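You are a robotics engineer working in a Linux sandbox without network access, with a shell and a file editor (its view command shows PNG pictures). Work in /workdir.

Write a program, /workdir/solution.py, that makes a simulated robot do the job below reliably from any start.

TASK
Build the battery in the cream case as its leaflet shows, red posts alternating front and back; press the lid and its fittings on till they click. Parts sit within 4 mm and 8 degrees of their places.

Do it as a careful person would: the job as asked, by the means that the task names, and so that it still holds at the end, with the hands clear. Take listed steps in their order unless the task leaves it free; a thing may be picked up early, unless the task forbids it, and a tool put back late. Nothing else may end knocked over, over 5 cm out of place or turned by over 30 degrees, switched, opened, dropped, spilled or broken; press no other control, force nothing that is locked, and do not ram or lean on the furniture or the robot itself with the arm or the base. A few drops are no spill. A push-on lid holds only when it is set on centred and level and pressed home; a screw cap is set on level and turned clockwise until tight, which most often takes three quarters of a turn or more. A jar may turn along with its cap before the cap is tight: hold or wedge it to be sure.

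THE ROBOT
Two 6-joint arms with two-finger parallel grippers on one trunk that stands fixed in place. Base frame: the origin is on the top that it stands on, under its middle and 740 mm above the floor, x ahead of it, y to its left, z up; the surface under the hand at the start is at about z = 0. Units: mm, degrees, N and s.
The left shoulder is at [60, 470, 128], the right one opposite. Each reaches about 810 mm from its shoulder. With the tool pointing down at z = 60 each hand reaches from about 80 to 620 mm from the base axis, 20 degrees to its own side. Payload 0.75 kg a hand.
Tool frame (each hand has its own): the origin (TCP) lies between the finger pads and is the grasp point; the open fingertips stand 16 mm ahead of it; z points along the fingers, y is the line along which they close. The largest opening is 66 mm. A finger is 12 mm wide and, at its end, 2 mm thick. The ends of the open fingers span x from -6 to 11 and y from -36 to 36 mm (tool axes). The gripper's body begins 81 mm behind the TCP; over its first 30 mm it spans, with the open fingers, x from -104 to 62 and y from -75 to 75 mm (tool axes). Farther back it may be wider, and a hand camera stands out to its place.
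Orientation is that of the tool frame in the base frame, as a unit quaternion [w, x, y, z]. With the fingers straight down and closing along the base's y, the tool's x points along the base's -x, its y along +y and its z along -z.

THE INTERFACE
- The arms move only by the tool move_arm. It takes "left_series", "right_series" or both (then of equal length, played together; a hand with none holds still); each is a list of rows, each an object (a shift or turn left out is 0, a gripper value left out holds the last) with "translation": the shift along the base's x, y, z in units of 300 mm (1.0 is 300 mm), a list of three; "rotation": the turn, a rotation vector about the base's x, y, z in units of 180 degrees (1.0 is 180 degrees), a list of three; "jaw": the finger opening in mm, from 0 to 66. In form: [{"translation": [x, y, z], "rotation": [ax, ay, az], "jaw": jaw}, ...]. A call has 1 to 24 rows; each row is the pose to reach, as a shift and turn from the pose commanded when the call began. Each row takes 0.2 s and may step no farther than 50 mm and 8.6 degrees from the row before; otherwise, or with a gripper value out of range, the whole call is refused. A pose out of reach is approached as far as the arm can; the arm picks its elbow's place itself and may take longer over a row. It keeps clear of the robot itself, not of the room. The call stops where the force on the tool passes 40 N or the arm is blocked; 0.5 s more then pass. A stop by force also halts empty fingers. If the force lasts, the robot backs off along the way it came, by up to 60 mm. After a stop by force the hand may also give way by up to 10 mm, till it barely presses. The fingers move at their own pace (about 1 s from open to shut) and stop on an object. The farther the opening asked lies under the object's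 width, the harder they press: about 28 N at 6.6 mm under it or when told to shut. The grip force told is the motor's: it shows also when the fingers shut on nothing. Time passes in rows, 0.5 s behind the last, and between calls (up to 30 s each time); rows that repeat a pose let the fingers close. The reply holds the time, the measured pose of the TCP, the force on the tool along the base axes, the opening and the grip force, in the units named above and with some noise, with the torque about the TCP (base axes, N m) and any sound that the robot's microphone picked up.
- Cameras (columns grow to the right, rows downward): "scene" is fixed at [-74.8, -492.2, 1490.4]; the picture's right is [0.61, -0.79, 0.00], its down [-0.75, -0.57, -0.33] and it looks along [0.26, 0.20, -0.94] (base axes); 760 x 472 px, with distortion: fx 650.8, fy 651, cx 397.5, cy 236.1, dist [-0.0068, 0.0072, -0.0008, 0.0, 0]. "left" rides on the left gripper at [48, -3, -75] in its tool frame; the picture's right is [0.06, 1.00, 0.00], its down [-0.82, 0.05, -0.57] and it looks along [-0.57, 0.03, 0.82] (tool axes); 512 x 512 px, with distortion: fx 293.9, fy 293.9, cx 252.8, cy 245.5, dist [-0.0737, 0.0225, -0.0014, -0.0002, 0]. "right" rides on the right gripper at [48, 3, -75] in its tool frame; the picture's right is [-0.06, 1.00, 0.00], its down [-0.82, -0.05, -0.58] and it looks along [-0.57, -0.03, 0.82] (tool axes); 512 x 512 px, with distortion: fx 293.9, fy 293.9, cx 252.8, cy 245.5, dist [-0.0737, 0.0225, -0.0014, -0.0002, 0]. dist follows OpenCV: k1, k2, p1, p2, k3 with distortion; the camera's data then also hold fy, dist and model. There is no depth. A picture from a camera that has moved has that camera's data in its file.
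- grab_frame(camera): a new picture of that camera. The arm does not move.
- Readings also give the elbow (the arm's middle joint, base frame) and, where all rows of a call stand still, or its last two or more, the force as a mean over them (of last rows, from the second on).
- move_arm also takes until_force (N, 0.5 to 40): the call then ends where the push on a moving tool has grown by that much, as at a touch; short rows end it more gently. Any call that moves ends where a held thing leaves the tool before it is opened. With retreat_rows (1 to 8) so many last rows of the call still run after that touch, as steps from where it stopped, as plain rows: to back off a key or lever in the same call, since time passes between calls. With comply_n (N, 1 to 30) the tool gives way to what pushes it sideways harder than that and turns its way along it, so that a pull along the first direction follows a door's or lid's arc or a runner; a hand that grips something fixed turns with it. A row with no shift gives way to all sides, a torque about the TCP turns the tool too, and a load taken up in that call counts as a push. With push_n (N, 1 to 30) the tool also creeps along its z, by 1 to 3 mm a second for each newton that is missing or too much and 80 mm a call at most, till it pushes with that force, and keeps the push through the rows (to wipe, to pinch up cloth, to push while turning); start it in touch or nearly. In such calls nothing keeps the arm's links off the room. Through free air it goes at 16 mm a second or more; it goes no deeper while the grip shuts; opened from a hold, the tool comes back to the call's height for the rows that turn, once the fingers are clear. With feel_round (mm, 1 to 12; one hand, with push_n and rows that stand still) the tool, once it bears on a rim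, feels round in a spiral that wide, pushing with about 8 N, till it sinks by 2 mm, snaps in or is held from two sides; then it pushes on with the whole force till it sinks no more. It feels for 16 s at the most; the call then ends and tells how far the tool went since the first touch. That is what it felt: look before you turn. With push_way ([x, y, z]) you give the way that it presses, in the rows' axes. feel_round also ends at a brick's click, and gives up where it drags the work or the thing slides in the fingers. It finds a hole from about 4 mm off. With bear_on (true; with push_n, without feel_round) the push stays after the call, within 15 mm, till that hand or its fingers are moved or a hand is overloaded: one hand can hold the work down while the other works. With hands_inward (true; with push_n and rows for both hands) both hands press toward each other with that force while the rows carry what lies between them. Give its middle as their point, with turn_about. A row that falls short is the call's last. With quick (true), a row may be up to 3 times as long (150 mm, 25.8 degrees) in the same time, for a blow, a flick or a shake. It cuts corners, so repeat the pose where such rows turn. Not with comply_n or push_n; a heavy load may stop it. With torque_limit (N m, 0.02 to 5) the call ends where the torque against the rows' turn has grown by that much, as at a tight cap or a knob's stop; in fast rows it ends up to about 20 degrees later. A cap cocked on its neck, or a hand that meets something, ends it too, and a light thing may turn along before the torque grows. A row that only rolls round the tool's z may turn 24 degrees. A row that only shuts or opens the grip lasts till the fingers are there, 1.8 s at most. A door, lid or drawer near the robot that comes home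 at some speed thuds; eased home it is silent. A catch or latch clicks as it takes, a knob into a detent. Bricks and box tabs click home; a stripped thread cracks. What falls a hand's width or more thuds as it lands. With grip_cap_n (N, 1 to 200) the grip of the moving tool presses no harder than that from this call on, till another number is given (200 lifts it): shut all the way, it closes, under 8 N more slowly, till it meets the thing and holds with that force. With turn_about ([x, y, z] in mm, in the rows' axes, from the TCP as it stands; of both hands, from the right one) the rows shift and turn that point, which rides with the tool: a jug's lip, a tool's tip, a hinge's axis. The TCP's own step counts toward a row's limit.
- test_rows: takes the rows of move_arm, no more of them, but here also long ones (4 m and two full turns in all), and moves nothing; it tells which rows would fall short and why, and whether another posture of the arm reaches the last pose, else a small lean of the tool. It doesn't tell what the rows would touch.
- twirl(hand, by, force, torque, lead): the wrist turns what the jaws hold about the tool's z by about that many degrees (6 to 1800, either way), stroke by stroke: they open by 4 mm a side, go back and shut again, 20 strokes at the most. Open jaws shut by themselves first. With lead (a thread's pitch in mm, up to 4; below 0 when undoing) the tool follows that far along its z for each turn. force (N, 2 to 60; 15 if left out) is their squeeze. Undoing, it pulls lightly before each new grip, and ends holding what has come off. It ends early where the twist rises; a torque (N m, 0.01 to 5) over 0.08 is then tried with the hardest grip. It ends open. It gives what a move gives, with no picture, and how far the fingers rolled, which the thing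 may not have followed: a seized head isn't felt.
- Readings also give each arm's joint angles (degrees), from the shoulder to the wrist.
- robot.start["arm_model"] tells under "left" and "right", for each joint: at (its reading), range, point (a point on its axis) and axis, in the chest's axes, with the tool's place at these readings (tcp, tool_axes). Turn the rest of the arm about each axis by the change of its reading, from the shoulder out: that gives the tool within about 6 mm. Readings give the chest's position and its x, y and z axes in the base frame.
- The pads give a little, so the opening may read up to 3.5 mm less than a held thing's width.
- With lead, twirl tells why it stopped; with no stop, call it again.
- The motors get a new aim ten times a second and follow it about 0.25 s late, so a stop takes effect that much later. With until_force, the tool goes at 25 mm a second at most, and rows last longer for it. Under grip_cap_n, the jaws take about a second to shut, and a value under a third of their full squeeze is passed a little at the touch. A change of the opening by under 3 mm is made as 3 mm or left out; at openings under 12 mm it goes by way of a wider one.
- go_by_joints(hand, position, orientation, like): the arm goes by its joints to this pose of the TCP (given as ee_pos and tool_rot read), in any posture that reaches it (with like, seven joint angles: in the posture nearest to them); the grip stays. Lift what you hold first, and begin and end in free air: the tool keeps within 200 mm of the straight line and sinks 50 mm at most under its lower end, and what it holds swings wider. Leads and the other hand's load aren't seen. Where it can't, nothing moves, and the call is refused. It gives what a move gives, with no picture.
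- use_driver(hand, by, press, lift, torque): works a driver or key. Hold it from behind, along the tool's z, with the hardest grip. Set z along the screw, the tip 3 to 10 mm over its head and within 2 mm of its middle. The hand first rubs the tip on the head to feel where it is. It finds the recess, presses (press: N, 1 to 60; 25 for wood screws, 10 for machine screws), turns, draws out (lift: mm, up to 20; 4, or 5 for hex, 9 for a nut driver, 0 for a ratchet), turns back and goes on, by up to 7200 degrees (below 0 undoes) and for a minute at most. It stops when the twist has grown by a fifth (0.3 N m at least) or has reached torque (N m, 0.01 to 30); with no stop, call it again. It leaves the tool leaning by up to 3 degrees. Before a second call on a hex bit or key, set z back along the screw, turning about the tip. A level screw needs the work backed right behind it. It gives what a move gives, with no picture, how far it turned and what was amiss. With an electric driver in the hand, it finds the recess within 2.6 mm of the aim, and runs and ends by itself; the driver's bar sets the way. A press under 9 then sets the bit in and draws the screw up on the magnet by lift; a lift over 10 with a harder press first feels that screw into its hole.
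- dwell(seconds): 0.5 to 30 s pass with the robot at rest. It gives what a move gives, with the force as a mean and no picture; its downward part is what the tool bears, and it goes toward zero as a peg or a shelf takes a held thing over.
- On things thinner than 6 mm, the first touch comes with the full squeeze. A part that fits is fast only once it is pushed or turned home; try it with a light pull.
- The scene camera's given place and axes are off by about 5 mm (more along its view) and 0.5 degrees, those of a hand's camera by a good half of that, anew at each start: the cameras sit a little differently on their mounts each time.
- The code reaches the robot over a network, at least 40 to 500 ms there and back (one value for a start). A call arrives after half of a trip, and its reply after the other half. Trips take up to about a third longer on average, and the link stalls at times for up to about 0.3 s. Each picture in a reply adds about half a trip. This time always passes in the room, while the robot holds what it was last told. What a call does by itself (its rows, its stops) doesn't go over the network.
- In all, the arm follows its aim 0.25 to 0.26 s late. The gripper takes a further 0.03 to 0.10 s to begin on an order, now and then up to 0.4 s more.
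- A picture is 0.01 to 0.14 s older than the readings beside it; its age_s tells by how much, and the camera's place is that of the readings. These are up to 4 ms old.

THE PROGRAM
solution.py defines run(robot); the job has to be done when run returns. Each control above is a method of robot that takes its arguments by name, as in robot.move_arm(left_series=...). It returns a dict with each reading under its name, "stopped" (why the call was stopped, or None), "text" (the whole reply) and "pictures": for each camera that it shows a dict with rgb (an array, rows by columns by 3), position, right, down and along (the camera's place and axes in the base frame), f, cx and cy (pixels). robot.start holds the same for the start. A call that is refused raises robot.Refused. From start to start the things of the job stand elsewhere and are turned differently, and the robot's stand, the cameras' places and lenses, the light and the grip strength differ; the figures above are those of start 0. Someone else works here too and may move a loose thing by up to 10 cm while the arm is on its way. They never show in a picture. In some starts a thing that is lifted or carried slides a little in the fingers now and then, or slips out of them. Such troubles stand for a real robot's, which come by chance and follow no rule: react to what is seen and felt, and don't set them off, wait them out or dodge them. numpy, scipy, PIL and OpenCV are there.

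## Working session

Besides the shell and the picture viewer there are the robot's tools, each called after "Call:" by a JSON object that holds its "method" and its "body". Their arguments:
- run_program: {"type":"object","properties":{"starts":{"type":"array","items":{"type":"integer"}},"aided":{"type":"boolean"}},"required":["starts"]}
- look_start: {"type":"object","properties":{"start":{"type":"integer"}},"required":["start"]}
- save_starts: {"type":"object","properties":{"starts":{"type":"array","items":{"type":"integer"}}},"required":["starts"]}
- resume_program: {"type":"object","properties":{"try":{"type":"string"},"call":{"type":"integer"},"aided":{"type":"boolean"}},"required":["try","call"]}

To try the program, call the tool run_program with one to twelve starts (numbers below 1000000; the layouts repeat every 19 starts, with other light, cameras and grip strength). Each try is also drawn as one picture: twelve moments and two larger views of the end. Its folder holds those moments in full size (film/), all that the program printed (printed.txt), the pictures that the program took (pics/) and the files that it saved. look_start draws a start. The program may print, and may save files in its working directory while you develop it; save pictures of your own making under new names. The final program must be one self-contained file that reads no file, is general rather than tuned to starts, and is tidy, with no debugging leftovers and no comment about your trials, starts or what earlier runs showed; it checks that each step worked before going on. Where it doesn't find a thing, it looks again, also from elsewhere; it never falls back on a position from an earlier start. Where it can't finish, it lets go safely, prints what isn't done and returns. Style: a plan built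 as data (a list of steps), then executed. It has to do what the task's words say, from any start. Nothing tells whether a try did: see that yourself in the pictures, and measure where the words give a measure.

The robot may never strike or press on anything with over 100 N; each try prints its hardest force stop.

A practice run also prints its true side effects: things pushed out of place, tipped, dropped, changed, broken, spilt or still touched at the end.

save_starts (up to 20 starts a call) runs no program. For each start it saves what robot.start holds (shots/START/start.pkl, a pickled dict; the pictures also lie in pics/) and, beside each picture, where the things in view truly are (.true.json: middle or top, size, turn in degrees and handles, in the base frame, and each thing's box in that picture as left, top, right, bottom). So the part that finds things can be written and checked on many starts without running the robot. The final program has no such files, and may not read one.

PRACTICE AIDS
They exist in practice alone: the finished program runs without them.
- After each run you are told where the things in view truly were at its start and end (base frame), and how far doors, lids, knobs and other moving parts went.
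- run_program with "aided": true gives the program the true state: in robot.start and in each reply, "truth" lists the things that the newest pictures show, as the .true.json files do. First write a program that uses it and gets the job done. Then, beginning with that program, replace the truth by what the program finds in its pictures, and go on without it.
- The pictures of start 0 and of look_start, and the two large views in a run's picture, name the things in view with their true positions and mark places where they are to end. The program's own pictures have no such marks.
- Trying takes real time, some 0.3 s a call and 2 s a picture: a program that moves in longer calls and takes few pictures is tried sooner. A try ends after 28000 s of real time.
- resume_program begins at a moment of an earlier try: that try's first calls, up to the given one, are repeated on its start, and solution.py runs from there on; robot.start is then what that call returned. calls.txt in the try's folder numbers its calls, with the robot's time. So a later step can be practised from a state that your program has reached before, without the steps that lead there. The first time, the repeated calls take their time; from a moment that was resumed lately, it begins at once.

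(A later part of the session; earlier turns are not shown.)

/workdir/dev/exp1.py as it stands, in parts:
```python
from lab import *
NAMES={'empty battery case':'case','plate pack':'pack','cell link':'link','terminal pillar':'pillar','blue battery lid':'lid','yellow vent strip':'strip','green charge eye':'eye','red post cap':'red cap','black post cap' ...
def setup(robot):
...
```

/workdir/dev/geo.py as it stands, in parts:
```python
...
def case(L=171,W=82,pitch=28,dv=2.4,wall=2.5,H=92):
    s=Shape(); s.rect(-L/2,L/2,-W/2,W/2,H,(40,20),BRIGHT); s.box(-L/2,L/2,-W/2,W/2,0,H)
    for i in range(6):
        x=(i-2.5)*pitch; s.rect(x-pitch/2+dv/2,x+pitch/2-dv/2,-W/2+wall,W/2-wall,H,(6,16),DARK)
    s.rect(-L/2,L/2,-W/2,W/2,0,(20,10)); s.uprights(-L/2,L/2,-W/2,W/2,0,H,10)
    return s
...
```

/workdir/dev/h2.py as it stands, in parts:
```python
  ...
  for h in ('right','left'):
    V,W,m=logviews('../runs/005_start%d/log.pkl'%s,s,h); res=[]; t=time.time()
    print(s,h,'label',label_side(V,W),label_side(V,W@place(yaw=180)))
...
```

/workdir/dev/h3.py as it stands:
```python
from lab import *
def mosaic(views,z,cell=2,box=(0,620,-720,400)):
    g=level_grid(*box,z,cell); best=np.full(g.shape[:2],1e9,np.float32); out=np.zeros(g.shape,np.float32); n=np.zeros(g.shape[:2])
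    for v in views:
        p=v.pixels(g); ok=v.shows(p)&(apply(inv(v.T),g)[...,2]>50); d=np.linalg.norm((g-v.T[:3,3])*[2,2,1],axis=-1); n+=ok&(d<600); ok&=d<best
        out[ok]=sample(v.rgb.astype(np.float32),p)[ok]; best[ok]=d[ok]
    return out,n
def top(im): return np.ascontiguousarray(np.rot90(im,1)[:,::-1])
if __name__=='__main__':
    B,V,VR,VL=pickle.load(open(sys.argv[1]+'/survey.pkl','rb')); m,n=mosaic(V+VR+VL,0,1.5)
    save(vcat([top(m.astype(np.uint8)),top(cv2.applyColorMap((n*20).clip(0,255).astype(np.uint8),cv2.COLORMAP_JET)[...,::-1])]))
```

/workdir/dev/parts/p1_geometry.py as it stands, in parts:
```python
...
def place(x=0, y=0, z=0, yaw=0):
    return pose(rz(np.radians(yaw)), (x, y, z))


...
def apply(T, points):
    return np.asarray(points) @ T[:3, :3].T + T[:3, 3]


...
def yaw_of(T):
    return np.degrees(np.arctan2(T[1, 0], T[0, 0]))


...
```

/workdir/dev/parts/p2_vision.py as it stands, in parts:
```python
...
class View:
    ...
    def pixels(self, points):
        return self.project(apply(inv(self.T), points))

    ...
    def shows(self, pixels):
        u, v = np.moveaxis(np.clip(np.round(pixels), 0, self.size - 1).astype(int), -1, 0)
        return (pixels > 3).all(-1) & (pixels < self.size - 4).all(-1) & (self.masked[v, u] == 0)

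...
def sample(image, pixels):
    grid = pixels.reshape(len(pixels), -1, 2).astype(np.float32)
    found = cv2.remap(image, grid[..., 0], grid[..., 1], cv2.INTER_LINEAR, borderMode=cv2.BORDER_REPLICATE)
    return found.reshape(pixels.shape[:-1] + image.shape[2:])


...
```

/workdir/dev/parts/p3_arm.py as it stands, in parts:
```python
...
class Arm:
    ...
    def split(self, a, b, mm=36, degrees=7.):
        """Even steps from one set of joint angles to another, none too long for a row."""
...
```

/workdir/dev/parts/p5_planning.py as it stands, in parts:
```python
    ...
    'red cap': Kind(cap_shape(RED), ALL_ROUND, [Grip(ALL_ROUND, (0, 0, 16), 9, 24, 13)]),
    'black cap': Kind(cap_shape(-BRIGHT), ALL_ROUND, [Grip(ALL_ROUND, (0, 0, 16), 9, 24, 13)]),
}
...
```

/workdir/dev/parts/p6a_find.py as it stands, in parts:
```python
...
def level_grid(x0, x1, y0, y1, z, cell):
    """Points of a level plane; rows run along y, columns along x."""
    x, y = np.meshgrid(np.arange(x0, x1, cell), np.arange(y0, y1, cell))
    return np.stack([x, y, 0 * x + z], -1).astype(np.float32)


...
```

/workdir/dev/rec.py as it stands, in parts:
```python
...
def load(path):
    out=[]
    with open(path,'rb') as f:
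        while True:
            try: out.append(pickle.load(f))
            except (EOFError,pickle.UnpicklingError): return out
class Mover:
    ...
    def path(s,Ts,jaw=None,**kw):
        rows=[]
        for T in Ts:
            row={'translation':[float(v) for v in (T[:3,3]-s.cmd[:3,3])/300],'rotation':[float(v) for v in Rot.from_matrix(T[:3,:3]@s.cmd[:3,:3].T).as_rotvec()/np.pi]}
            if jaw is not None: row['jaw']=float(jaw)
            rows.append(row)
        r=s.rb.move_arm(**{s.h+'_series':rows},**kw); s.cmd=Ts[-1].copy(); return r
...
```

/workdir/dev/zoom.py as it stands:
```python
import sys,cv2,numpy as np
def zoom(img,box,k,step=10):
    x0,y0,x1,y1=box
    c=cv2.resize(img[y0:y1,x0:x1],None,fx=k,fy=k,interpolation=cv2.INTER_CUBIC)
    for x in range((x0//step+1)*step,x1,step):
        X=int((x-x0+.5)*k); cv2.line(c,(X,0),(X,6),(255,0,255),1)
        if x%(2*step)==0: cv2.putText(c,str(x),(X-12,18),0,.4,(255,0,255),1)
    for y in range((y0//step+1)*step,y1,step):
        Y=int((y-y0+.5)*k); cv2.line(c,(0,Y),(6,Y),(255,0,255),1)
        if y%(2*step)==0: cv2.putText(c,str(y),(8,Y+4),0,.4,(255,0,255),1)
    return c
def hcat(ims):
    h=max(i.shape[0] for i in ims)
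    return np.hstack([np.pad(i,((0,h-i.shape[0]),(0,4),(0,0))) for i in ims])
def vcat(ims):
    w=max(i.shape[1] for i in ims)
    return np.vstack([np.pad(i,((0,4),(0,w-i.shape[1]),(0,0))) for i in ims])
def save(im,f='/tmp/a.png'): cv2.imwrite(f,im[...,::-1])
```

Call:
{"method": "run_program", "body": {"starts": [0,1,2,3,4,5,9,11,12,16], "aided": true}}

```text
start 0: the program ran to its end; ended at 189 s after 125 calls; force stops 0; side effects: none; picture: runs/017_start0/film.png
truly, at the start (base frame, mm): empty battery case middle [275.0, -175.0, 46.0], turned 134.0 degrees; plate pack middle [135.0, 11.0, 52.0], turned 5.0 degrees; plate pack middle [123.0, -147.0, 52.0], turned -129.0 degrees; plate pack middle [478.0, 116.0, 52.0], turned -80.0 degrees; plate pack middle [389.0, 160.0, 52.0], turned 165.0 degrees; plate pack middle [188.0, 138.0, 52.0], turned 1.0 degrees; plate pack middle [480.0, -10.0, 52.0], turned -16.0 degrees; cell link middle [95.0, -219.0, 5.0], turned 26.0 degrees; cell link middle [418.0, -360.0, 5.0], turned -117.0 degrees; cell link middle [312.0, -440.0, 5.0], turned 144.0 degrees; cell link middle [221.0, -627.0, 5.0], turned -164.0 degrees; cell link middle [321.0, -568.0, 5.0], turned -22.0 degrees; terminal pillar middle [529.0, -457.0, 20.0], turned 108.0 degrees; terminal pillar middle [239.0, -439.0, 20.0], turned 45.0 degrees; blue battery lid middle [436.0, -189.0, 20.0], turned -85.0 degrees; yellow vent strip middle [241.0, -344.0, 10.0], turned 80.0 degrees
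truly, at the end (base frame, mm): empty battery case middle [275.0, -175.0, 46.0], turned 134.0 degrees; plate pack middle [135.0, 11.0, 52.0], turned 5.0 degrees; plate pack middle [123.0, -147.0, 52.0], turned -129.0 degrees; plate pack middle [478.0, 116.0, 52.0], turned -80.0 degrees; plate pack middle [389.0, 160.0, 52.0], turned 165.0 degrees; plate pack middle [188.0, 138.0, 52.0], turned 1.0 degrees; plate pack middle [480.0, -10.0, 52.0], turned -16.0 degrees; cell link middle [95.0, -219.0, 5.0], turned 26.0 degrees; cell link middle [418.0, -360.0, 5.0], turned -117.0 degrees; cell link middle [312.0, -440.0, 5.0], turned 144.0 degrees; cell link middle [221.0, -627.0, 5.0], turned -164.0 degrees; cell link middle [321.0, -568.0, 5.0], turned -22.0 degrees; terminal pillar middle [529.0, -457.0, 20.0], turned 108.0 degrees; terminal pillar middle [239.0, -439.0, 20.0], turned 45.0 degrees; blue battery lid middle [436.0, -189.0, 20.0], turned -85.0 degrees; yellow vent strip middle [241.0, -344.0, 10.0], turned 80.0 degrees

start 1: the program ran to its end; ended at 192 s after 124 calls; force stops 0; side effects: none; picture: runs/017_start1/film.png
truly, at the start (base frame, mm): empty battery case middle [303.0, -93.0, 46.0], turned -88.0 degrees; plate pack middle [269.0, 170.0, 60.0], turned -87.0 degrees; plate pack middle [477.0, 60.0, 52.0], turned 176.0 degrees; plate pack middle [131.0, -44.0, 52.0], turned -66.0 degrees; plate pack middle [194.0, 285.0, 52.0], turned 21.0 degrees; plate pack middle [98.0, 188.0, 52.0], turned -84.0 degrees; plate pack middle [66.0, 80.0, 52.0], turned -119.0 degrees; cell link middle [406.0, -257.0, 5.0], turned 60.0 degrees; cell link middle [539.0, -408.0, 5.0], turned 94.0 degrees; cell link middle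 [235.0, -404.0, 5.0], turned 83.0 degrees; cell link middle [338.0, -435.0, 5.0], turned 134.0 degrees; cell link middle [333.0, -356.0, 5.0], turned -28.0 degrees; terminal pillar middle [54.0, -198.0, 20.0], turned -62.0 degrees; terminal pillar middle [281.0, -514.0, 20.0], turned -72.0 degrees; blue battery lid middle [435.0, -103.0, 20.0], turned -82.0 degrees; yellow vent strip middle [20.0, -282.0, 10.0], turned -38.0 degrees
truly, at the end (base frame, mm): empty battery case middle [303.0, -93.0, 46.0], turned -88.0 degrees; plate pack middle [269.0, 170.0, 60.0], turned -87.0 degrees; plate pack middle [477.0, 60.0, 52.0], turned 176.0 degrees; plate pack middle [131.0, -44.0, 52.0], turned -66.0 degrees; plate pack middle [194.0, 285.0, 52.0], turned 21.0 degrees; plate pack middle [98.0, 188.0, 52.0], turned -84.0 degrees; plate pack middle [66.0, 80.0, 52.0], turned -119.0 degrees; cell link middle [406.0, -257.0, 5.0], turned 60.0 degrees; cell link middle [539.0, -408.0, 5.0], turned 94.0 degrees; cell link middle [235.0, -404.0, 5.0], turned 83.0 degrees; cell link middle [338.0, -435.0, 5.0], turned 134.0 degrees; cell link middle [333.0, -356.0, 5.0], turned -28.0 degrees; terminal pillar middle [54.0, -198.0, 20.0], turned -62.0 degrees; terminal pillar middle [281.0, -514.0, 20.0], turned -72.0 degrees; blue battery lid middle [435.0, -103.0, 20.0], turned -82.0 degrees; yellow vent strip middle [20.0, -282.0, 10.0], turned -38.0 degrees

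start 2: the program ran to its end; ended at 182 s after 124 calls; force stops 0; side effects: none; picture: runs/017_start2/film.png
truly, at the start (base frame, mm): empty battery case middle [273.0, -79.0, 46.0], turned 137.0 degrees; plate pack middle [132.0, 77.0, 52.0], turned 139.0 degrees; plate pack middle [272.0, 255.0, 52.0], turned 140.0 degrees; plate pack middle [54.0, 158.0, 52.0], turned -177.0 degrees; plate pack middle [467.0, 61.0, 52.0], turned -29.0 degrees; plate pack middle [481.0, 200.0, 52.0], turned 144.0 degrees; plate pack middle [371.0, 60.0, 60.0], turned -90.0 degrees; cell link middle [372.0, -487.0, 5.0], turned -91.0 degrees; cell link middle [298.0, -352.0, 5.0], turned 45.0 degrees; cell link middle [466.0, -336.0, 5.0], turned 139.0 degrees; cell link middle [367.0, -302.0, 5.0], turned -3.0 degrees; cell link middle [169.0, -278.0, 5.0], turned -91.0 degrees; terminal pillar middle [252.0, -292.0, 20.0], turned -137.0 degrees; terminal pillar middle [368.0, -248.0, 20.0], turned 94.0 degrees; blue battery lid middle [445.0, -119.0, 20.0], turned -90.0 degrees; yellow vent strip middle [303.0, -226.0, 10.0], turned -172.0 degrees
truly, at the end (base frame, mm): empty battery case middle [194.0, -85.0, 46.0], turned 138.0 degrees; plate pack middle [132.0, 77.0, 52.0], turned 139.0 degrees; plate pack middle [272.0, 255.0, 52.0], turned 140.0 degrees; plate pack middle [54.0, 158.0, 52.0], turned -177.0 degrees; plate pack middle [467.0, 61.0, 52.0], turned -29.0 degrees; plate pack middle [481.0, 200.0, 52.0], turned 144.0 degrees; plate pack middle [371.0, 60.0, 60.0], turned -90.0 degrees; cell link middle [372.0, -487.0, 5.0], turned -91.0 degrees; cell link middle [298.0, -352.0, 5.0], turned 45.0 degrees; cell link middle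 [466.0, -336.0, 5.0], turned 139.0 degrees; cell link middle [367.0, -302.0, 5.0], turned -3.0 degrees; cell link middle [169.0, -278.0, 5.0], turned -91.0 degrees; terminal pillar middle [252.0, -292.0, 20.0], turned -137.0 degrees; terminal pillar middle [368.0, -248.0, 20.0], turned 94.0 degrees; blue battery lid middle [445.0, -119.0, 20.0], turned -90.0 degrees; yellow vent strip middle [303.0, -226.0, 10.0], turned -172.0 degrees

start 3: the program ran to its end; ended at 173 s after 123 calls; force stops 0; side effects: none; picture: runs/017_start3/film.png
truly, at the start (base frame, mm): empty battery case middle [274.0, -94.0, 46.0], turned -93.0 degrees; plate pack middle [432.0, 68.0, 52.0], turned 17.0 degrees; plate pack middle [430.0, 234.0, 52.0], turned -12.0 degrees; plate pack middle [184.0, -23.0, 52.0], turned 164.0 degrees; plate pack middle [547.0, 139.0, 52.0], turned 82.0 degrees; plate pack middle [326.0, 130.0, 60.0], turned -89.0 degrees; plate pack middle [360.0, -49.0, 52.0], turned 179.0 degrees; cell link middle [64.0, -68.0, 5.0], turned -59.0 degrees; cell link middle [316.0, -238.0, 5.0], turned 172.0 degrees; cell link middle [130.0, -254.0, 5.0], turned -152.0 degrees; cell link middle [75.0, -341.0, 5.0], turned -97.0 degrees; cell link middle [352.0, -297.0, 5.0], turned -95.0 degrees; terminal pillar middle [357.0, -501.0, 20.0], turned 63.0 degrees; terminal pillar middle [250.0, -357.0, 20.0], turned 167.0 degrees; blue battery lid middle [433.0, -110.0, 20.0], turned -90.0 degrees; yellow vent strip middle [464.0, -412.0, 10.0], turned -28.0 degrees
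truly, at the end (base frame, mm): empty battery case middle [274.0, -94.0, 46.0], turned -93.0 degrees; plate pack middle [432.0, 68.0, 52.0], turned 17.0 degrees; plate pack middle [430.0, 234.0, 52.0], turned -12.0 degrees; plate pack middle [184.0, -23.0, 52.0], turned 164.0 degrees; plate pack middle [547.0, 139.0, 52.0], turned 82.0 degrees; plate pack middle [326.0, 130.0, 60.0], turned -89.0 degrees; plate pack middle [360.0, -49.0, 52.0], turned 179.0 degrees; cell link middle [64.0, -68.0, 5.0], turned -59.0 degrees; cell link middle [316.0, -238.0, 5.0], turned 172.0 degrees; cell link middle [130.0, -254.0, 5.0], turned -152.0 degrees; cell link middle [75.0, -341.0, 5.0], turned -97.0 degrees; cell link middle [352.0, -297.0, 5.0], turned -95.0 degrees; terminal pillar middle [357.0, -501.0, 20.0], turned 63.0 degrees; terminal pillar middle [250.0, -357.0, 20.0], turned 167.0 degrees; blue battery lid middle [433.0, -110.0, 20.0], turned -90.0 degrees; yellow vent strip middle [464.0, -412.0, 10.0], turned -28.0 degrees

start 4: the program ran to its end; ended at 165 s after 129 calls; force stops 0; side effects: none; picture: runs/017_start4/film.png
truly, at the start (base frame, mm): empty battery case middle [241.0, -109.0, 46.0], turned 93.0 degrees; plate pack middle [240.0, 232.0, 52.0], turned -95.0 degrees; plate pack middle [180.0, 176.0, 56.0], turned 114.0 degrees; plate pack middle [464.0, 109.0, 52.0], turned -5.0 degrees; plate pack middle [509.0, 209.0, 52.0], turned 59.0 degrees; plate pack middle [154.0, 29.0, 52.0], turned -44.0 degrees; plate pack middle [371.0, 60.0, 60.0], turned -90.0 degrees; cell link middle [125.0, -64.0, 5.0], turned 79.0 degrees; cell link middle [87.0, -160.0, 5.0], turned 63.0 degrees; cell link middle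 [393.0, -543.0, 5.0], turned 119.0 degrees; cell link middle [333.0, -497.0, 5.0], turned -27.0 degrees; cell link middle [64.0, -345.0, 5.0], turned 42.0 degrees; terminal pillar middle [185.0, -369.0, 20.0], turned -127.0 degrees; terminal pillar middle [116.0, -360.0, 20.0], turned 177.0 degrees; blue battery lid middle [393.0, -108.0, 20.0], turned -63.0 degrees; yellow vent strip middle [318.0, -258.0, 10.0], turned 175.0 degrees
truly, at the end (base frame, mm): empty battery case middle [241.0, -109.0, 46.0], turned 93.0 degrees; plate pack middle [240.0, 232.0, 52.0], turned -95.0 degrees; plate pack middle [180.0, 176.0, 56.0], turned 114.0 degrees; plate pack middle [464.0, 109.0, 52.0], turned -5.0 degrees; plate pack middle [509.0, 209.0, 52.0], turned 59.0 degrees; plate pack middle [154.0, 29.0, 52.0], turned -44.0 degrees; plate pack middle [371.0, 60.0, 60.0], turned -90.0 degrees; cell link middle [125.0, -64.0, 5.0], turned 79.0 degrees; cell link middle [87.0, -160.0, 5.0], turned 63.0 degrees; cell link middle [393.0, -543.0, 5.0], turned 119.0 degrees; cell link middle [333.0, -497.0, 5.0], turned -27.0 degrees; cell link middle [64.0, -345.0, 5.0], turned 42.0 degrees; terminal pillar middle [185.0, -369.0, 20.0], turned -127.0 degrees; terminal pillar middle [116.0, -360.0, 20.0], turned 177.0 degrees; blue battery lid middle [393.0, -108.0, 20.0], turned -63.0 degrees; yellow vent strip middle [318.0, -258.0, 10.0], turned 175.0 degrees

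start 5: the program ran to its end; ended at 194 s after 129 calls; force stops 0; side effects: none; picture: runs/017_start5/film.png
truly, at the start (base frame, mm): empty battery case middle [211.0, -153.0, 46.0], turned 172.0 degrees; plate pack middle [178.0, 197.0, 56.0], turned 92.0 degrees; plate pack middle [265.0, 122.0, 60.0], turned -90.0 degrees; plate pack middle [482.0, 125.0, 52.0], turned 150.0 degrees; plate pack middle [165.0, 119.0, 52.0], turned -152.0 degrees; plate pack middle [90.0, -47.0, 52.0], turned 4.0 degrees; plate pack middle [283.0, -24.0, 52.0], turned -159.0 degrees; cell link middle [418.0, -361.0, 5.0], turned 108.0 degrees; cell link middle [292.0, -323.0, 5.0], turned -134.0 degrees; cell link middle [121.0, -301.0, 5.0], turned 47.0 degrees; cell link middle [202.0, -302.0, 5.0], turned -174.0 degrees; cell link middle [180.0, -364.0, 5.0], turned 75.0 degrees; terminal pillar middle [362.0, -350.0, 20.0], turned 138.0 degrees; terminal pillar middle [415.0, -275.0, 20.0], turned 83.0 degrees; blue battery lid middle [382.0, -99.0, 20.0], turned -93.0 degrees; yellow vent strip middle [480.0, -258.0, 10.0], turned -89.0 degrees
truly, at the end (base frame, mm): empty battery case middle [211.0, -153.0, 46.0], turned 172.0 degrees; plate pack middle [178.0, 197.0, 56.0], turned 92.0 degrees; plate pack middle [265.0, 122.0, 60.0], turned -90.0 degrees; plate pack middle [482.0, 125.0, 52.0], turned 150.0 degrees; plate pack middle [165.0, 119.0, 52.0], turned -152.0 degrees; plate pack middle [90.0, -47.0, 52.0], turned 4.0 degrees; plate pack middle [283.0, -24.0, 52.0], turned -159.0 degrees; cell link middle [418.0, -361.0, 5.0], turned 108.0 degrees; cell link middle [292.0, -323.0, 5.0], turned -134.0 degrees; cell link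 middle [121.0, -301.0, 5.0], turned 47.0 degrees; cell link middle [202.0, -302.0, 5.0], turned -174.0 degrees; cell link middle [180.0, -364.0, 5.0], turned 75.0 degrees; terminal pillar middle [362.0, -350.0, 20.0], turned 138.0 degrees; terminal pillar middle [415.0, -275.0, 20.0], turned 83.0 degrees; blue battery lid middle [382.0, -99.0, 20.0], turned -93.0 degrees; yellow vent strip middle [480.0, -258.0, 10.0], turned -89.0 degrees

start 9: the program ran to its end; ended at 177 s after 124 calls; force stops 0; side effects: none; picture: runs/017_start9/film.png
truly, at the start (base frame, mm): empty battery case middle [273.0, -110.0, 46.0], turned -90.0 degrees; plate pack middle [106.0, 186.0, 52.0], turned -139.0 degrees; plate pack middle [181.0, 112.0, 56.0], turned 102.0 degrees; plate pack middle [232.0, 242.0, 52.0], turned -80.0 degrees; plate pack middle [396.0, 249.0, 56.0], turned -179.0 degrees; plate pack middle [453.0, 170.0, 52.0], turned -174.0 degrees; plate pack middle [175.0, -56.0, 52.0], turned -47.0 degrees; cell link middle [371.0, -309.0, 5.0], turned -118.0 degrees; cell link middle [259.0, -420.0, 5.0], turned -89.0 degrees; cell link middle [449.0, -393.0, 5.0], turned 8.0 degrees; cell link middle [231.0, -516.0, 5.0], turned 41.0 degrees; terminal pillar middle [449.0, -327.0, 20.0], turned 87.0 degrees; terminal pillar middle [200.0, -351.0, 20.0], turned 155.0 degrees; blue battery lid middle [411.0, -115.0, 20.0], turned 85.0 degrees; yellow vent strip middle [283.0, -267.0, 10.0], turned -136.0 degrees; yellow vent strip middle [156.0, -266.0, 10.0], turned -97.0 degrees
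truly, at the end (base frame, mm): empty battery case middle [273.0, -110.0, 46.0], turned -90.0 degrees; plate pack middle [106.0, 186.0, 52.0], turned -139.0 degrees; plate pack middle [181.0, 112.0, 56.0], turned 102.0 degrees; plate pack middle [232.0, 242.0, 52.0], turned -80.0 degrees; plate pack middle [396.0, 249.0, 56.0], turned -179.0 degrees; plate pack middle [453.0, 170.0, 52.0], turned -174.0 degrees; plate pack middle [175.0, -56.0, 52.0], turned -47.0 degrees; cell link middle [371.0, -309.0, 5.0], turned -118.0 degrees; cell link middle [259.0, -420.0, 5.0], turned -89.0 degrees; cell link middle [449.0, -393.0, 5.0], turned 8.0 degrees; cell link middle [231.0, -516.0, 5.0], turned 41.0 degrees; terminal pillar middle [449.0, -327.0, 20.0], turned 87.0 degrees; terminal pillar middle [200.0, -351.0, 20.0], turned 155.0 degrees; blue battery lid middle [411.0, -115.0, 20.0], turned 85.0 degrees; yellow vent strip middle [283.0, -267.0, 10.0], turned -136.0 degrees; yellow vent strip middle [156.0, -266.0, 10.0], turned -97.0 degrees

start 11: the program ran to its end; ended at 171 s after 124 calls; force stops 0; side effects: none; picture: runs/017_start11/film.png
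truly, at the start (base frame, mm): empty battery case middle [295.0, -135.0, 46.0], turned 112.0 degrees; plate pack middle [192.0, -53.0, 52.0], turned 4.0 degrees; plate pack middle [214.0, 287.0, 19.0], turned 81.0 degrees; plate pack middle [91.0, 47.0, 56.0], turned 108.0 degrees; plate pack middle [457.0, 24.0, 52.0], turned 107.0 degrees; plate pack middle [229.0, 128.0, 60.0], turned 91.0 degrees; plate pack middle [436.0, 141.0, 52.0], turned 41.0 degrees; cell link middle [416.0, -429.0, 5.0], turned -104.0 degrees; cell link middle [361.0, -363.0, 5.0], turned 179.0 degrees; cell link middle [284.0, -413.0, 5.0], turned 127.0 degrees; cell link middle [230.0, -406.0, 5.0], turned -91.0 degrees; cell link middle [532.0, -311.0, 5.0], turned 18.0 degrees; terminal pillar middle [346.0, -313.0, 20.0], turned -180.0 degrees; terminal pillar middle [141.0, -273.0, 20.0], turned -116.0 degrees; blue battery lid middle [440.0, -106.0, 20.0], turned -89.0 degrees; yellow vent strip middle [231.0, -321.0, 10.0], turned -42.0 degrees
truly, at the end (base frame, mm): empty battery case middle [295.0, -135.0, 46.0], turned 112.0 degrees; plate pack middle [192.0, -53.0, 52.0], turned 4.0 degrees; plate pack middle [214.0, 287.0, 19.0], turned 81.0 degrees; plate pack middle [91.0, 47.0, 56.0], turned 108.0 degrees; plate pack middle [457.0, 24.0, 52.0], turned 107.0 degrees; plate pack middle [229.0, 128.0, 60.0], turned 91.0 degrees; plate pack middle [436.0, 141.0, 52.0], turned 41.0 degrees; cell link middle [416.0, -429.0, 5.0], turned -104.0 degrees; cell link middle [361.0, -363.0, 5.0], turned 179.0 degrees; cell link middle [284.0, -413.0, 5.0], turned 127.0 degrees; cell link middle [230.0, -406.0, 5.0], turned -91.0 degrees; cell link middle [532.0, -311.0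, 5.0], turned 18.0 degrees; terminal pillar middle [346.0, -313.0, 20.0], turned -180.0 degrees; terminal pillar middle [141.0, -273.0, 20.0], turned -116.0 degrees; blue battery lid middle [440.0, -106.0, 20.0], turned -89.0 degrees; yellow vent strip middle [231.0, -321.0, 10.0], turned -42.0 degrees

start 12: the program ran to its end; ended at 143 s after 125 calls; force stops 0; side effects: none; picture: runs/017_start12/film.png
truly, at the start (base frame, mm): empty battery case middle [263.0, -86.0, 46.0], turned -87.0 degrees; plate pack middle [130.0, 113.0, 52.0], turned -44.0 degrees; plate pack middle [265.0, 122.0, 60.0], turned -90.0 degrees; plate pack middle [146.0, 230.0, 52.0], turned -101.0 degrees; plate pack middle [482.0, 209.0, 52.0], turned -17.0 degrees; plate pack middle [472.0, 97.0, 52.0], turned 159.0 degrees; plate pack middle [139.0, -34.0, 52.0], turned -8.0 degrees; cell link middle [111.0, -217.0, 5.0], turned -113.0 degrees; cell link middle [243.0, -244.0, 5.0], turned -122.0 degrees; cell link middle [388.0, -340.0, 5.0], turned -61.0 degrees; cell link middle [349.0, -220.0, 5.0], turned -174.0 degrees; cell link middle [251.0, -382.0, 5.0], turned -113.0 degrees; terminal pillar middle [162.0, -241.0, 20.0], turned -125.0 degrees; terminal pillar middle [469.0, -376.0, 20.0], turned 151.0 degrees; blue battery lid middle [444.0, -205.0, 20.0], turned 83.0 degrees; yellow vent strip middle [117.0, -329.0, 10.0], turned 11.0 degrees
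truly, at the end (base frame, mm): empty battery case middle [263.0, -86.0, 46.0], turned -87.0 degrees; plate pack middle [130.0, 113.0, 52.0], turned -44.0 degrees; plate pack middle [265.0, 122.0, 60.0], turned -90.0 degrees; plate pack middle [146.0, 230.0, 52.0], turned -101.0 degrees; plate pack middle [482.0, 209.0, 52.0], turned -17.0 degrees; plate pack middle [472.0, 97.0, 52.0], turned 159.0 degrees; plate pack middle [139.0, -34.0, 52.0], turned -8.0 degrees; cell link middle [111.0, -217.0, 5.0], turned -113.0 degrees; cell link middle [243.0, -244.0, 5.0], turned -122.0 degrees; cell link middle [388.0, -340.0, 5.0], turned -61.0 degrees; cell link middle [349.0, -220.0, 5.0], turned -174.0 degrees; cell link middle [251.0, -382.0, 5.0], turned -113.0 degrees; terminal pillar middle [162.0, -241.0, 20.0], turned -125.0 degrees; terminal pillar middle [469.0, -376.0, 20.0], turned 151.0 degrees; blue battery lid middle [444.0, -205.0, 20.0], turned 83.0 degrees; yellow vent strip middle [117.0, -329.0, 10.0], turned 11.0 degrees

start 16: the program ran to its end; ended at 150 s after 129 calls; force stops 0; side effects: none; picture: runs/017_start16/film.png
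truly, at the start (base frame, mm): empty battery case middle [267.0, -149.0, 46.0], turned -88.0 degrees; plate pack middle [202.0, 203.0, 56.0], turned 25.0 degrees; plate pack middle [133.0, 62.0, 56.0], turned 108.0 degrees; plate pack middle [121.0, -183.0, 52.0], turned 126.0 degrees; plate pack middle [46.0, 174.0, 52.0], turned 37.0 degrees; plate pack middle [45.0, -97.0, 52.0], turned -72.0 degrees; plate pack middle [518.0, 114.0, 52.0], turned 106.0 degrees; cell link middle [237.0, -480.0, 5.0], turned -13.0 degrees; cell link middle [538.0, -456.0, 5.0], turned 30.0 degrees; cell link middle [188.0, -346.0, 5.0], turned 15.0 degrees; cell link middle [85.0, -22.0, 5.0], turned -90.0 degrees; cell link middle [272.0, -303.0, 5.0], turned -82.0 degrees; terminal pillar middle [243.0, -542.0, 20.0], turned 115.0 degrees; terminal pillar middle [292.0, -416.0, 20.0], turned -115.0 degrees; blue battery lid middle [395.0, -218.0, 20.0], turned -104.0 degrees; yellow vent strip middle [369.0, -358.0, 10.0], turned -11.0 degrees
truly, at the end (base frame, mm): empty battery case middle [267.0, -149.0, 46.0], turned -88.0 degrees; plate pack middle [202.0, 203.0, 56.0], turned 25.0 degrees; plate pack middle [133.0, 62.0, 56.0], turned 108.0 degrees; plate pack middle [121.0, -183.0, 52.0], turned 126.0 degrees; plate pack middle [46.0, 174.0, 52.0], turned 37.0 degrees; plate pack middle [45.0, -97.0, 52.0], turned -72.0 degrees; plate pack middle [518.0, 114.0, 52.0], turned 106.0 degrees; cell link middle [237.0, -480.0, 5.0], turned -13.0 degrees; cell link middle [538.0, -456.0, 5.0], turned 30.0 degrees; cell link middle [188.0, -346.0, 5.0], turned 15.0 degrees; cell link middle [85.0, -22.0, 5.0], turned -90.0 degrees; cell link middle [272.0, -303.0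, 5.0], turned -82.0 degrees; terminal pillar middle [243.0, -542.0, 20.0], turned 115.0 degrees; terminal pillar middle [292.0, -416.0, 20.0], turned -115.0 degrees; blue battery lid middle [395.0, -218.0, 20.0], turned -104.0 degrees; yellow vent strip middle [369.0, -358.0, 10.0], turned -11.0 degrees
```

```bash
cd /workdir; for d in runs/017*; do echo $d $(grep -v sighting $d/notes.txt | tr -s ' ' | tr '\n' '|') ; done | cut -c1-300
```

```text
runs/017_start0 case [ 297.78 -179.91 0. 0. 0. 134.23]|right [ 267.89 -167.86 -0. 0. -0. 134.85] 49.8 2.2893750080000004|20 97.4|left [ 267.9 -167.86 -0. 0. 0.01 134.84] 142.5 [0.38 0.56 0.66]|26 184.5 0.29782475336492065|calls 125|
runs/017_start1 case [309.88 -92.48 0. 0. 0. 91.38]|right [299.48 -91.91 -0. 0. 0. 92.33] 57.2 4.544702490000001|20 103.8|left [299.48 -91.91 0. -0. -0. 92.33] 148.3 [0.31 0.51 0.63]|26 187.1 -0.16051594327688218|calls 124|
runs/017_start11 case [ 294.46 -142.29 0. 0. 0. 111.66]|right [ 297.36 -134.36 -0. -0. -0. 111.85] 49.0 1.875230293|20 88.7|left [ 297.36 -134.36 0. 0. 0. 111.85] 133.1 [0.33 0.66 0.75]|26 167.3 0.15819413325190548|calls 124|
runs/017_start12 case [258.13 -82.93 0. 0. 0. 92.03]|right [263.88 -89.96 -0. 0. -0. 92.51] 44.8 1.4563689709999998|20 76.4|left [263.88 -89.96 -0. -0. -0. 92.51] 113.0 [0.31 0.43 0.5 ]|26 139.5 -0.17548450862765305|calls 125|
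runs/017_start16 case [ 269.65 -148.28 0. 0. 0. 90.12]|right [ 271.63 -151.43 -0. -0. -0. 91.45] 40.9 1.773046317|20 70.7|left [ 271.63 -151.43 -0. -0. -0. 91.45] 117.9 [0.32 0.49 0.63]|26 146.6 -0.20008972506076095|calls 129|
runs/017_start2 case [273.87 -88.24 0. 0. 0. 138.55]|right [244.89 -77.61 -0. 0. -0. 134.61] 49.0 5.00635695|19 90.9|left [244.88 -77.61 -0. -0.02 -0. 134.63] 140.6 [0.58 0.92 0.74]|26 178.1 0.16418986233174795|calls 124|
runs/017_start3 case [260.06 -88.86 0. 0. 0. 88.07]|right [277.72 -97.34 -0. 0. -0. 86.23] 50.3 1.5929759520000002|20 92.8|left [277.72 -97.34 -0. -0. -0. 86.23] 133.4 [0.29 0.51 0.59]|26 168.9 -0.011697808966040585|calls 123|
runs/017_start4 case [ 229.66 -102.3 0. 0. 0. 91.41]|right [ 245.69 -113.84 -0. 0. -0. 92.34] 49.8 1.7831466760000003|20 84.4|left [ 245.69 -113.84 0. -0. 0. 92.34] 133.8 [0.31 0.49 0.6 ]|26 161.8 0.24659279934763914|calls 129|
runs/017_start5 case [ 207.09 -158.47 0. 0. 0. 172.29]|right [ 216.19 -154.42 -0. 0. -0. 171.43] 47.0 1.406312207|20 88.8|left [ 216.18 -154.42 -0. -0. 0. 171.44] 151.3 [0.33 0.54 0.64]|26 190.2 0.32173112465590237|calls 129|
runs/017_start9 case [ 297.35 -121.44 0. 0. 0. 86.91]|right [ 267.81 -104.24 0. -0. -0. 90.46] 50.5 5.659927031|20 91.3|left [ 267.82 -104.24 0. 0. -0. 90.45] 135.7 [0.3 0.49 0.58]|26 172.2 -0.13666792286038396|calls 124|
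```

```bash
cd /workdir/dev
cat > gt.py <<'E'
from lab import *
NAMES={'empty battery case':'case','plate pack':'pack','cell link':'link','terminal pillar':'pillar','blue battery lid':'lid','yellow vent strip':'strip','green charge eye':'eye','red post cap':'red cap','black post cap':'black cap'}
def things(run):
    f=run+'/things.pkl'
    if os.path.exists(f): return pickle.load(open(f,'rb'))
    out=[]
    for i,(n,k,r) in enumerate(load(run+'/log.pkl')):
        for t in r.get('truth',[]):
            if not any(o['name']==t['name'] and np.linalg.norm(np.subtract(o['centre'],t['centre']))<3 for o in out): out.append(dict(t,call=i))
    pickle.dump(out,open(f,'wb')); return out
def survey(run):
    B,V,VR,VL=pickle.load(open(run+'/survey.pkl','rb'))
    for v in V+VR+VL: v.rgb=v.rgb.astype(np.float32)
    th=things(run); c=[t for t in th if 'case' in t['name']][-1]; C=place(*c['centre'][:2],0,c['yaw'])
    T=B.case.T if B.case.T[:3,0]@C[:3,0]>0 else B.case.T@place(yaw=180); B.case.T=T; G=T@inv(C)
    return B,V,VR,VL,[(NAMES.get(t['name'],t['name']),apply(G,t['centre']),t['yaw']+yaw_of(G),t) for t in th]
RUNS=sorted([r for r in _g.glob('/workdir/runs/01[78]_start*')+['/workdir/runs/016_start15'] if not r.endswith('017_start2')],key=lambda r:int(r.split('start')[1])) if (_g:=__import__('glob')) else 0
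if __name__=='__main__':
    import collections
    for r in RUNS+['/workdir/runs/017_start2']:
        th=things(r); c=collections.Counter(NAMES.get(t['name'],'other') for t in th); print(r[-7:],dict(c),[(t['call'],t['centre']) for t in th if 'case' in t['name']][1:])
    print({t['name'] for t in th}); print(th[0])
E
python gt.py; cat > h4.py <<'E'
from gt import *
ims=[]
for r in RUNS:
    B,V,VR,VL,G=survey(r); p=[g[1] for g in G if g[0]=='pillar'][0]
    v=min([v for v in VR if v.shows(v.pixels(p+np.array([[0,0,0],[25,25,0],[-25,-25,0]]))).all()],key=lambda v:np.linalg.norm(v.T[:3,3]-p)); u=v.pixels(p).astype(int).clip(70,440)
    lg=np.log(cv2.GaussianBlur(v.rgb,(0,0),1.)+4); g=lg@GREEN; b=lg@BLUE
    c=lambda a:cv2.resize(a[u[1]-70:u[1]+70,u[0]-70:u[0]+70],None,fx=1.1,fy=1.1)
    gr=lambda a:np.repeat(((a-np.median(c(a)))*900+128).clip(0,255).astype(np.uint8)[...,None],3,2)
    ims.append(vcat([c(v.rgb).astype(np.uint8),c(gr(g)),c(gr(b))]))
save(hcat(ims))
E
python h4.py
```

```text
_start0 {'case': 1, 'pack': 6, 'link': 5, 'pillar': 2, 'lid': 1, 'strip': 2, 'eye': 1} []
_start1 {'case': 1, 'pack': 6, 'link': 5, 'pillar': 2, 'lid': 1, 'strip': 2} []
_start3 {'case': 1, 'pack': 6, 'link': 5, 'pillar': 2, 'lid': 1, 'strip': 1} []
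_start4 {'case': 1, 'pack': 6, 'link': 5, 'pillar': 2, 'lid': 1, 'strip': 2} []
_start5 {'case': 1, 'pack': 6, 'link': 5, 'pillar': 2, 'lid': 1, 'strip': 1} []
_start9 {'case': 1, 'pack': 6, 'link': 5, 'pillar': 2, 'lid': 1, 'strip': 2, 'eye': 1} []
start11 {'case': 1, 'pack': 6, 'link': 5, 'pillar': 2, 'lid': 1, 'strip': 2, 'eye': 1} []
start12 {'case': 1, 'pack': 6, 'link': 5, 'pillar': 2, 'lid': 1, 'strip': 2} []
start15 {'case': 1, 'pack': 6, 'link': 5, 'pillar': 2, 'lid': 1, 'strip': 1} []
start16 {'case': 1, 'pack': 6, 'link': 5, 'pillar': 2, 'lid': 1, 'strip': 2} []
_start2 {'case': 2, 'pack': 6, 'link': 5, 'pillar': 2, 'lid': 1, 'strip': 2} [(17, [194.0, -85.0, 46.0])]
{'plate pack', 'yellow vent strip', 'empty battery case', 'blue battery lid', 'cell link', 'terminal pillar'}
{'name': 'empty battery case', 'centre': [273.0, -79.0, 46.0], 'size': [171.0, 82.0, 92.0], 'yaw': 137.0, 'tilt': 0, 'foot_top_z': [0.0, 92.0], 'call': 0}
```

View /tmp/a.png

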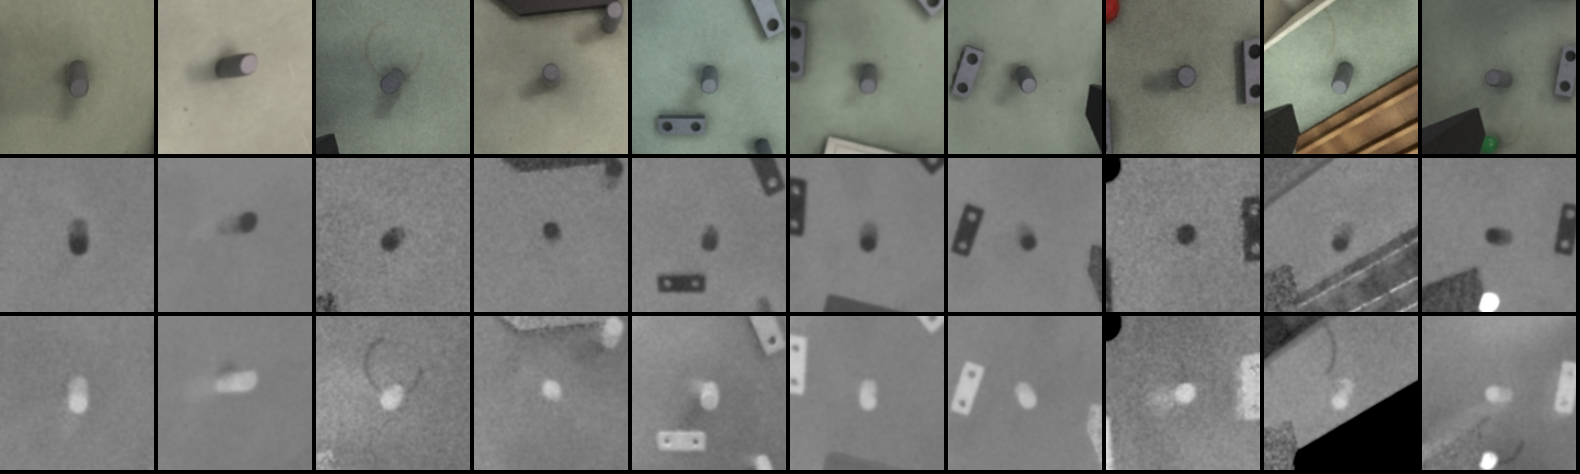

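```bash
cd /workdir/dev && cat > h5.py <<'E'
from gt import *
def chroma(v,s=1.):
    lg=np.log(cv2.GaussianBlur(v.rgb,(0,0),s)+4); return np.stack([lg@GREEN,lg@BLUE,lg.mean(2)],-1)
rng=np.random.default_rng(0)
for r in RUNS:
    B,V,VR,VL,G=survey(r); out={}
    for tag,views in (('R',VR),('L',VL[10:])):
      acc={}; mats=[]
      for v in views:
        c=chroma(v); g=level_grid(150,500,-560,200,0,6).reshape(-1,3); p=v.pixels(g); ok=v.shows(p)&(np.linalg.norm(g-v.T[:3,3],axis=1)<500)
        if ok.sum()<200: continue
        x=sample(c,p[ok])[:,:]; x=x.reshape(-1,3); m=np.median(x,0)
        for _ in range(8): m=np.median(x[np.linalg.norm(x[:,:2]-m[:2],axis=1)<.05],0) if (np.linalg.norm(x[:,:2]-m[:2],axis=1)<.05).any() else m
        mats.append(m)
        for k,cen,yaw,t in G:
            pts={'link':[('link',(0,0,5))],'pillar':[('pil',(0,0,16)),('pillow',(0,0,-12))],'strip':[('strip',(0,0,8))],'lid':[('lid',(-30,-25,7))],'eye':[('eye',(0,0,4))],'pack':[('pack',(0,0,-5)),('red',(0,-22,28)),('strap',(0,22,28))],'case':[('case',(0,38,0))]}.get(k,[])
            for n,o in pts:
                P=apply(place(*cen,yaw),o); u=v.pixels(P)
                if v.shows(u) and np.linalg.norm(P-v.T[:3,3])<400: acc.setdefault(n,[]).append(c[int(u[1]),int(u[0])]-m)
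      print(r[-2:],tag,'mat',np.median(mats,0),(1.5*np.median(abs(mats-np.median(mats,0)),0)).round(3)[:2],*['%s%s'%(k,np.median(a,0)) for k,a in acc.items() if k in (('link','pil','pillow','strip','lid','eye') if tag=='R' else ('pack','red','strap','case'))])
E
python h5.py | tr -s ' ' | cut -c1-220
```

```text
t0 R mat [ 0.06 -0.1 4.88] [0. 0.] link[-0.08 0.08 -0.19] pil[-0.07 0.07 -0.25] pillow[-0.05 0.06 -0.44] strip[ 0.35 -0.96 -0.15] eye[ 0.38 0.17 -0.24] lid[-0.11 0.63 -0.3 ]
t0 L mat [ 0.07 -0.12 4.8 ] [0.01 0.01] pack[-0.05 0.03 -0.38] red[-0.48 -0.82 -0.75] strap[-0.06 0.08 -0.43] case[-0.02 -0.05 -0.12]
t1 R mat [ 0.04 -0.08 4.99] [0. 0.] link[-0.07 0.08 -0.18] pil[-0.07 0.07 -0.3 ] pillow[-0.04 0.05 -0.61] strip[ 0.22 -0.68 0.07] lid[-0.1 0.64 -0.33]
t1 L mat [ 0.06 -0.07 5.02] [0. 0.01] strap[-0.07 0.06 -0.53] pack[-0.05 0.03 -0.28] red[-0.4 -0.61 -0.83] case[-0.04 -0.05 0.16]
t3 R mat [ 0.06 -0.03 4.75] [0. 0.01] link[-0.07 0.07 -0.01] pil[-0.08 0.08 -0.28] pillow[-0.05 0.08 -0.45] strip[ 0.37 -1. -0.15] lid[-0.11 0.65 -0.41]
t3 L mat [ 0.07 -0.02 4.87] [0. 0.01] pack[-0.07 0.06 -0.47] red[-0.46 -0.72 -0.79] strap[-0.08 0.09 -0.49] case[-0.02 -0.02 0.06]
t4 R mat [ 0.06 -0.1 4.81] [0. 0.01] link[-0.08 0.09 -0.15] pil[-0.08 0.08 -0.05] pillow[-0.04 0.05 -0.69] strip[ 0.31 -0.88 -0.08] lid[-0.11 0.62 -0.32]
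t4 L mat [ 0.06 -0.12 4.81] [0. 0.] strap[-0.08 0.08 -0.42] pack[-0.07 0.04 -0.4 ] red[-0.47 -0.76 -0.84] case[-0.03 -0. 0.14]
t5 R mat [0.08 0.01 4.88] [0. 0.01] link[-0.08 0.07 -0.02] pillow[-0.03 0.07 -0.66] pil[-0.07 0.06 -0.23] strip[ 0.35 -0.95 -0.17] lid[-0.1 0.65 -0.38]
t5 L mat [ 0.08 -0.01 4.94] [0. 0.] pack[-0.07 -0.01 -0.48] red[-0.47 -0.77 -0.83] strap[-0.07 0.08 -0.5 ] case[-0.02 -0.08 -0.67]
t9 R mat [ 0.07 -0.03 4.83] [0. 0.] link[-0.08 0.08 -0.18] pillow[-0.04 0.06 -0.65] pil[-0.08 0.07 -0.21] strip[ 0.22 -0.73 0.12] lid[-0.11 0.62 -0.29] eye[ 0.26 0.11 -0.03]
t9 L mat [ 0.06 -0.06 4.85] [0.01 0. ] pack[-0.06 0.05 -0.39] red[-0.46 -0.63 -0.7 ] strap[-0.06 0.1 -0.47] case[-0.03 -0.03 -0.01]
11 R mat [ 0.06 -0.02 4.87] [0. 0.] link[-0.08 0.08 -0.14] pil[-0.08 0.07 -0.09] pillow[-0.04 0.05 -0.58] strip[ 0.24 -0.76 0.1 ] eye[ 0.29 0.12 -0.15] lid[-0.11 0.65 -0.32]
11 L mat [ 0.06 -0.02 4.85] [0. 0.] pack[-0.06 0.06 -0.39] red[-0.47 -0.78 -0.84] strap[-0.07 0.07 -0.46] case[-0.04 -0.04 0.25]
12 R mat [ 0.05 -0.04 4.78] [0. 0.] link[-0.08 0.09 -0.07] pil[-0.07 0.08 -0.22] pillow[-0.03 0.05 -0.59] strip[ 0.33 -0.92 -0.17] lid[-0.1 0.65 -0.47]
12 L mat [ 0.06 -0.04 4.89] [0. 0.] pack[-0.06 0.03 -0.38] red[-0.46 -0.7 -0.75] strap[-0.07 0.06 -0.53] case[-0.03 -0.03 -0.02]
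15 R mat [ 0.08 -0.03 4.94] [0. 0.] link[-0.07 0.08 -0.07] strip[ 0.36 -0.98 -0.44] lid[-0.11 0.62 -0.39] pillow[-0.03 0.04 -0.66] pil[-0.07 0.07 -0.12]
15 L mat [ 0.08 -0.01 5.08] [0. 0.] pack[-0.07 0.05 -0.56] strap[-0.07 0.07 -0.61] red[-0.49 -0.85 -1.02]
16 R mat [ 0.06 -0.03 4.76] [0. 0.01] link[-0.08 0.08 -0.09] pil[-0.08 0.08 -0.21] pillow[-0.06 0.05 -0.41] strip[ 0.27 -0.81 -0.02] lid[-0.12 0.58 -0.36]
16 L mat [ 0.07 -0.02 4.84] [0. 0.01] pack[-0.04 0.03 -0.36] red[-0.42 -0.53 -0.87] strap[-0.05 0.12 -0.56] case[-0.03 -0.02 -0.07]
```

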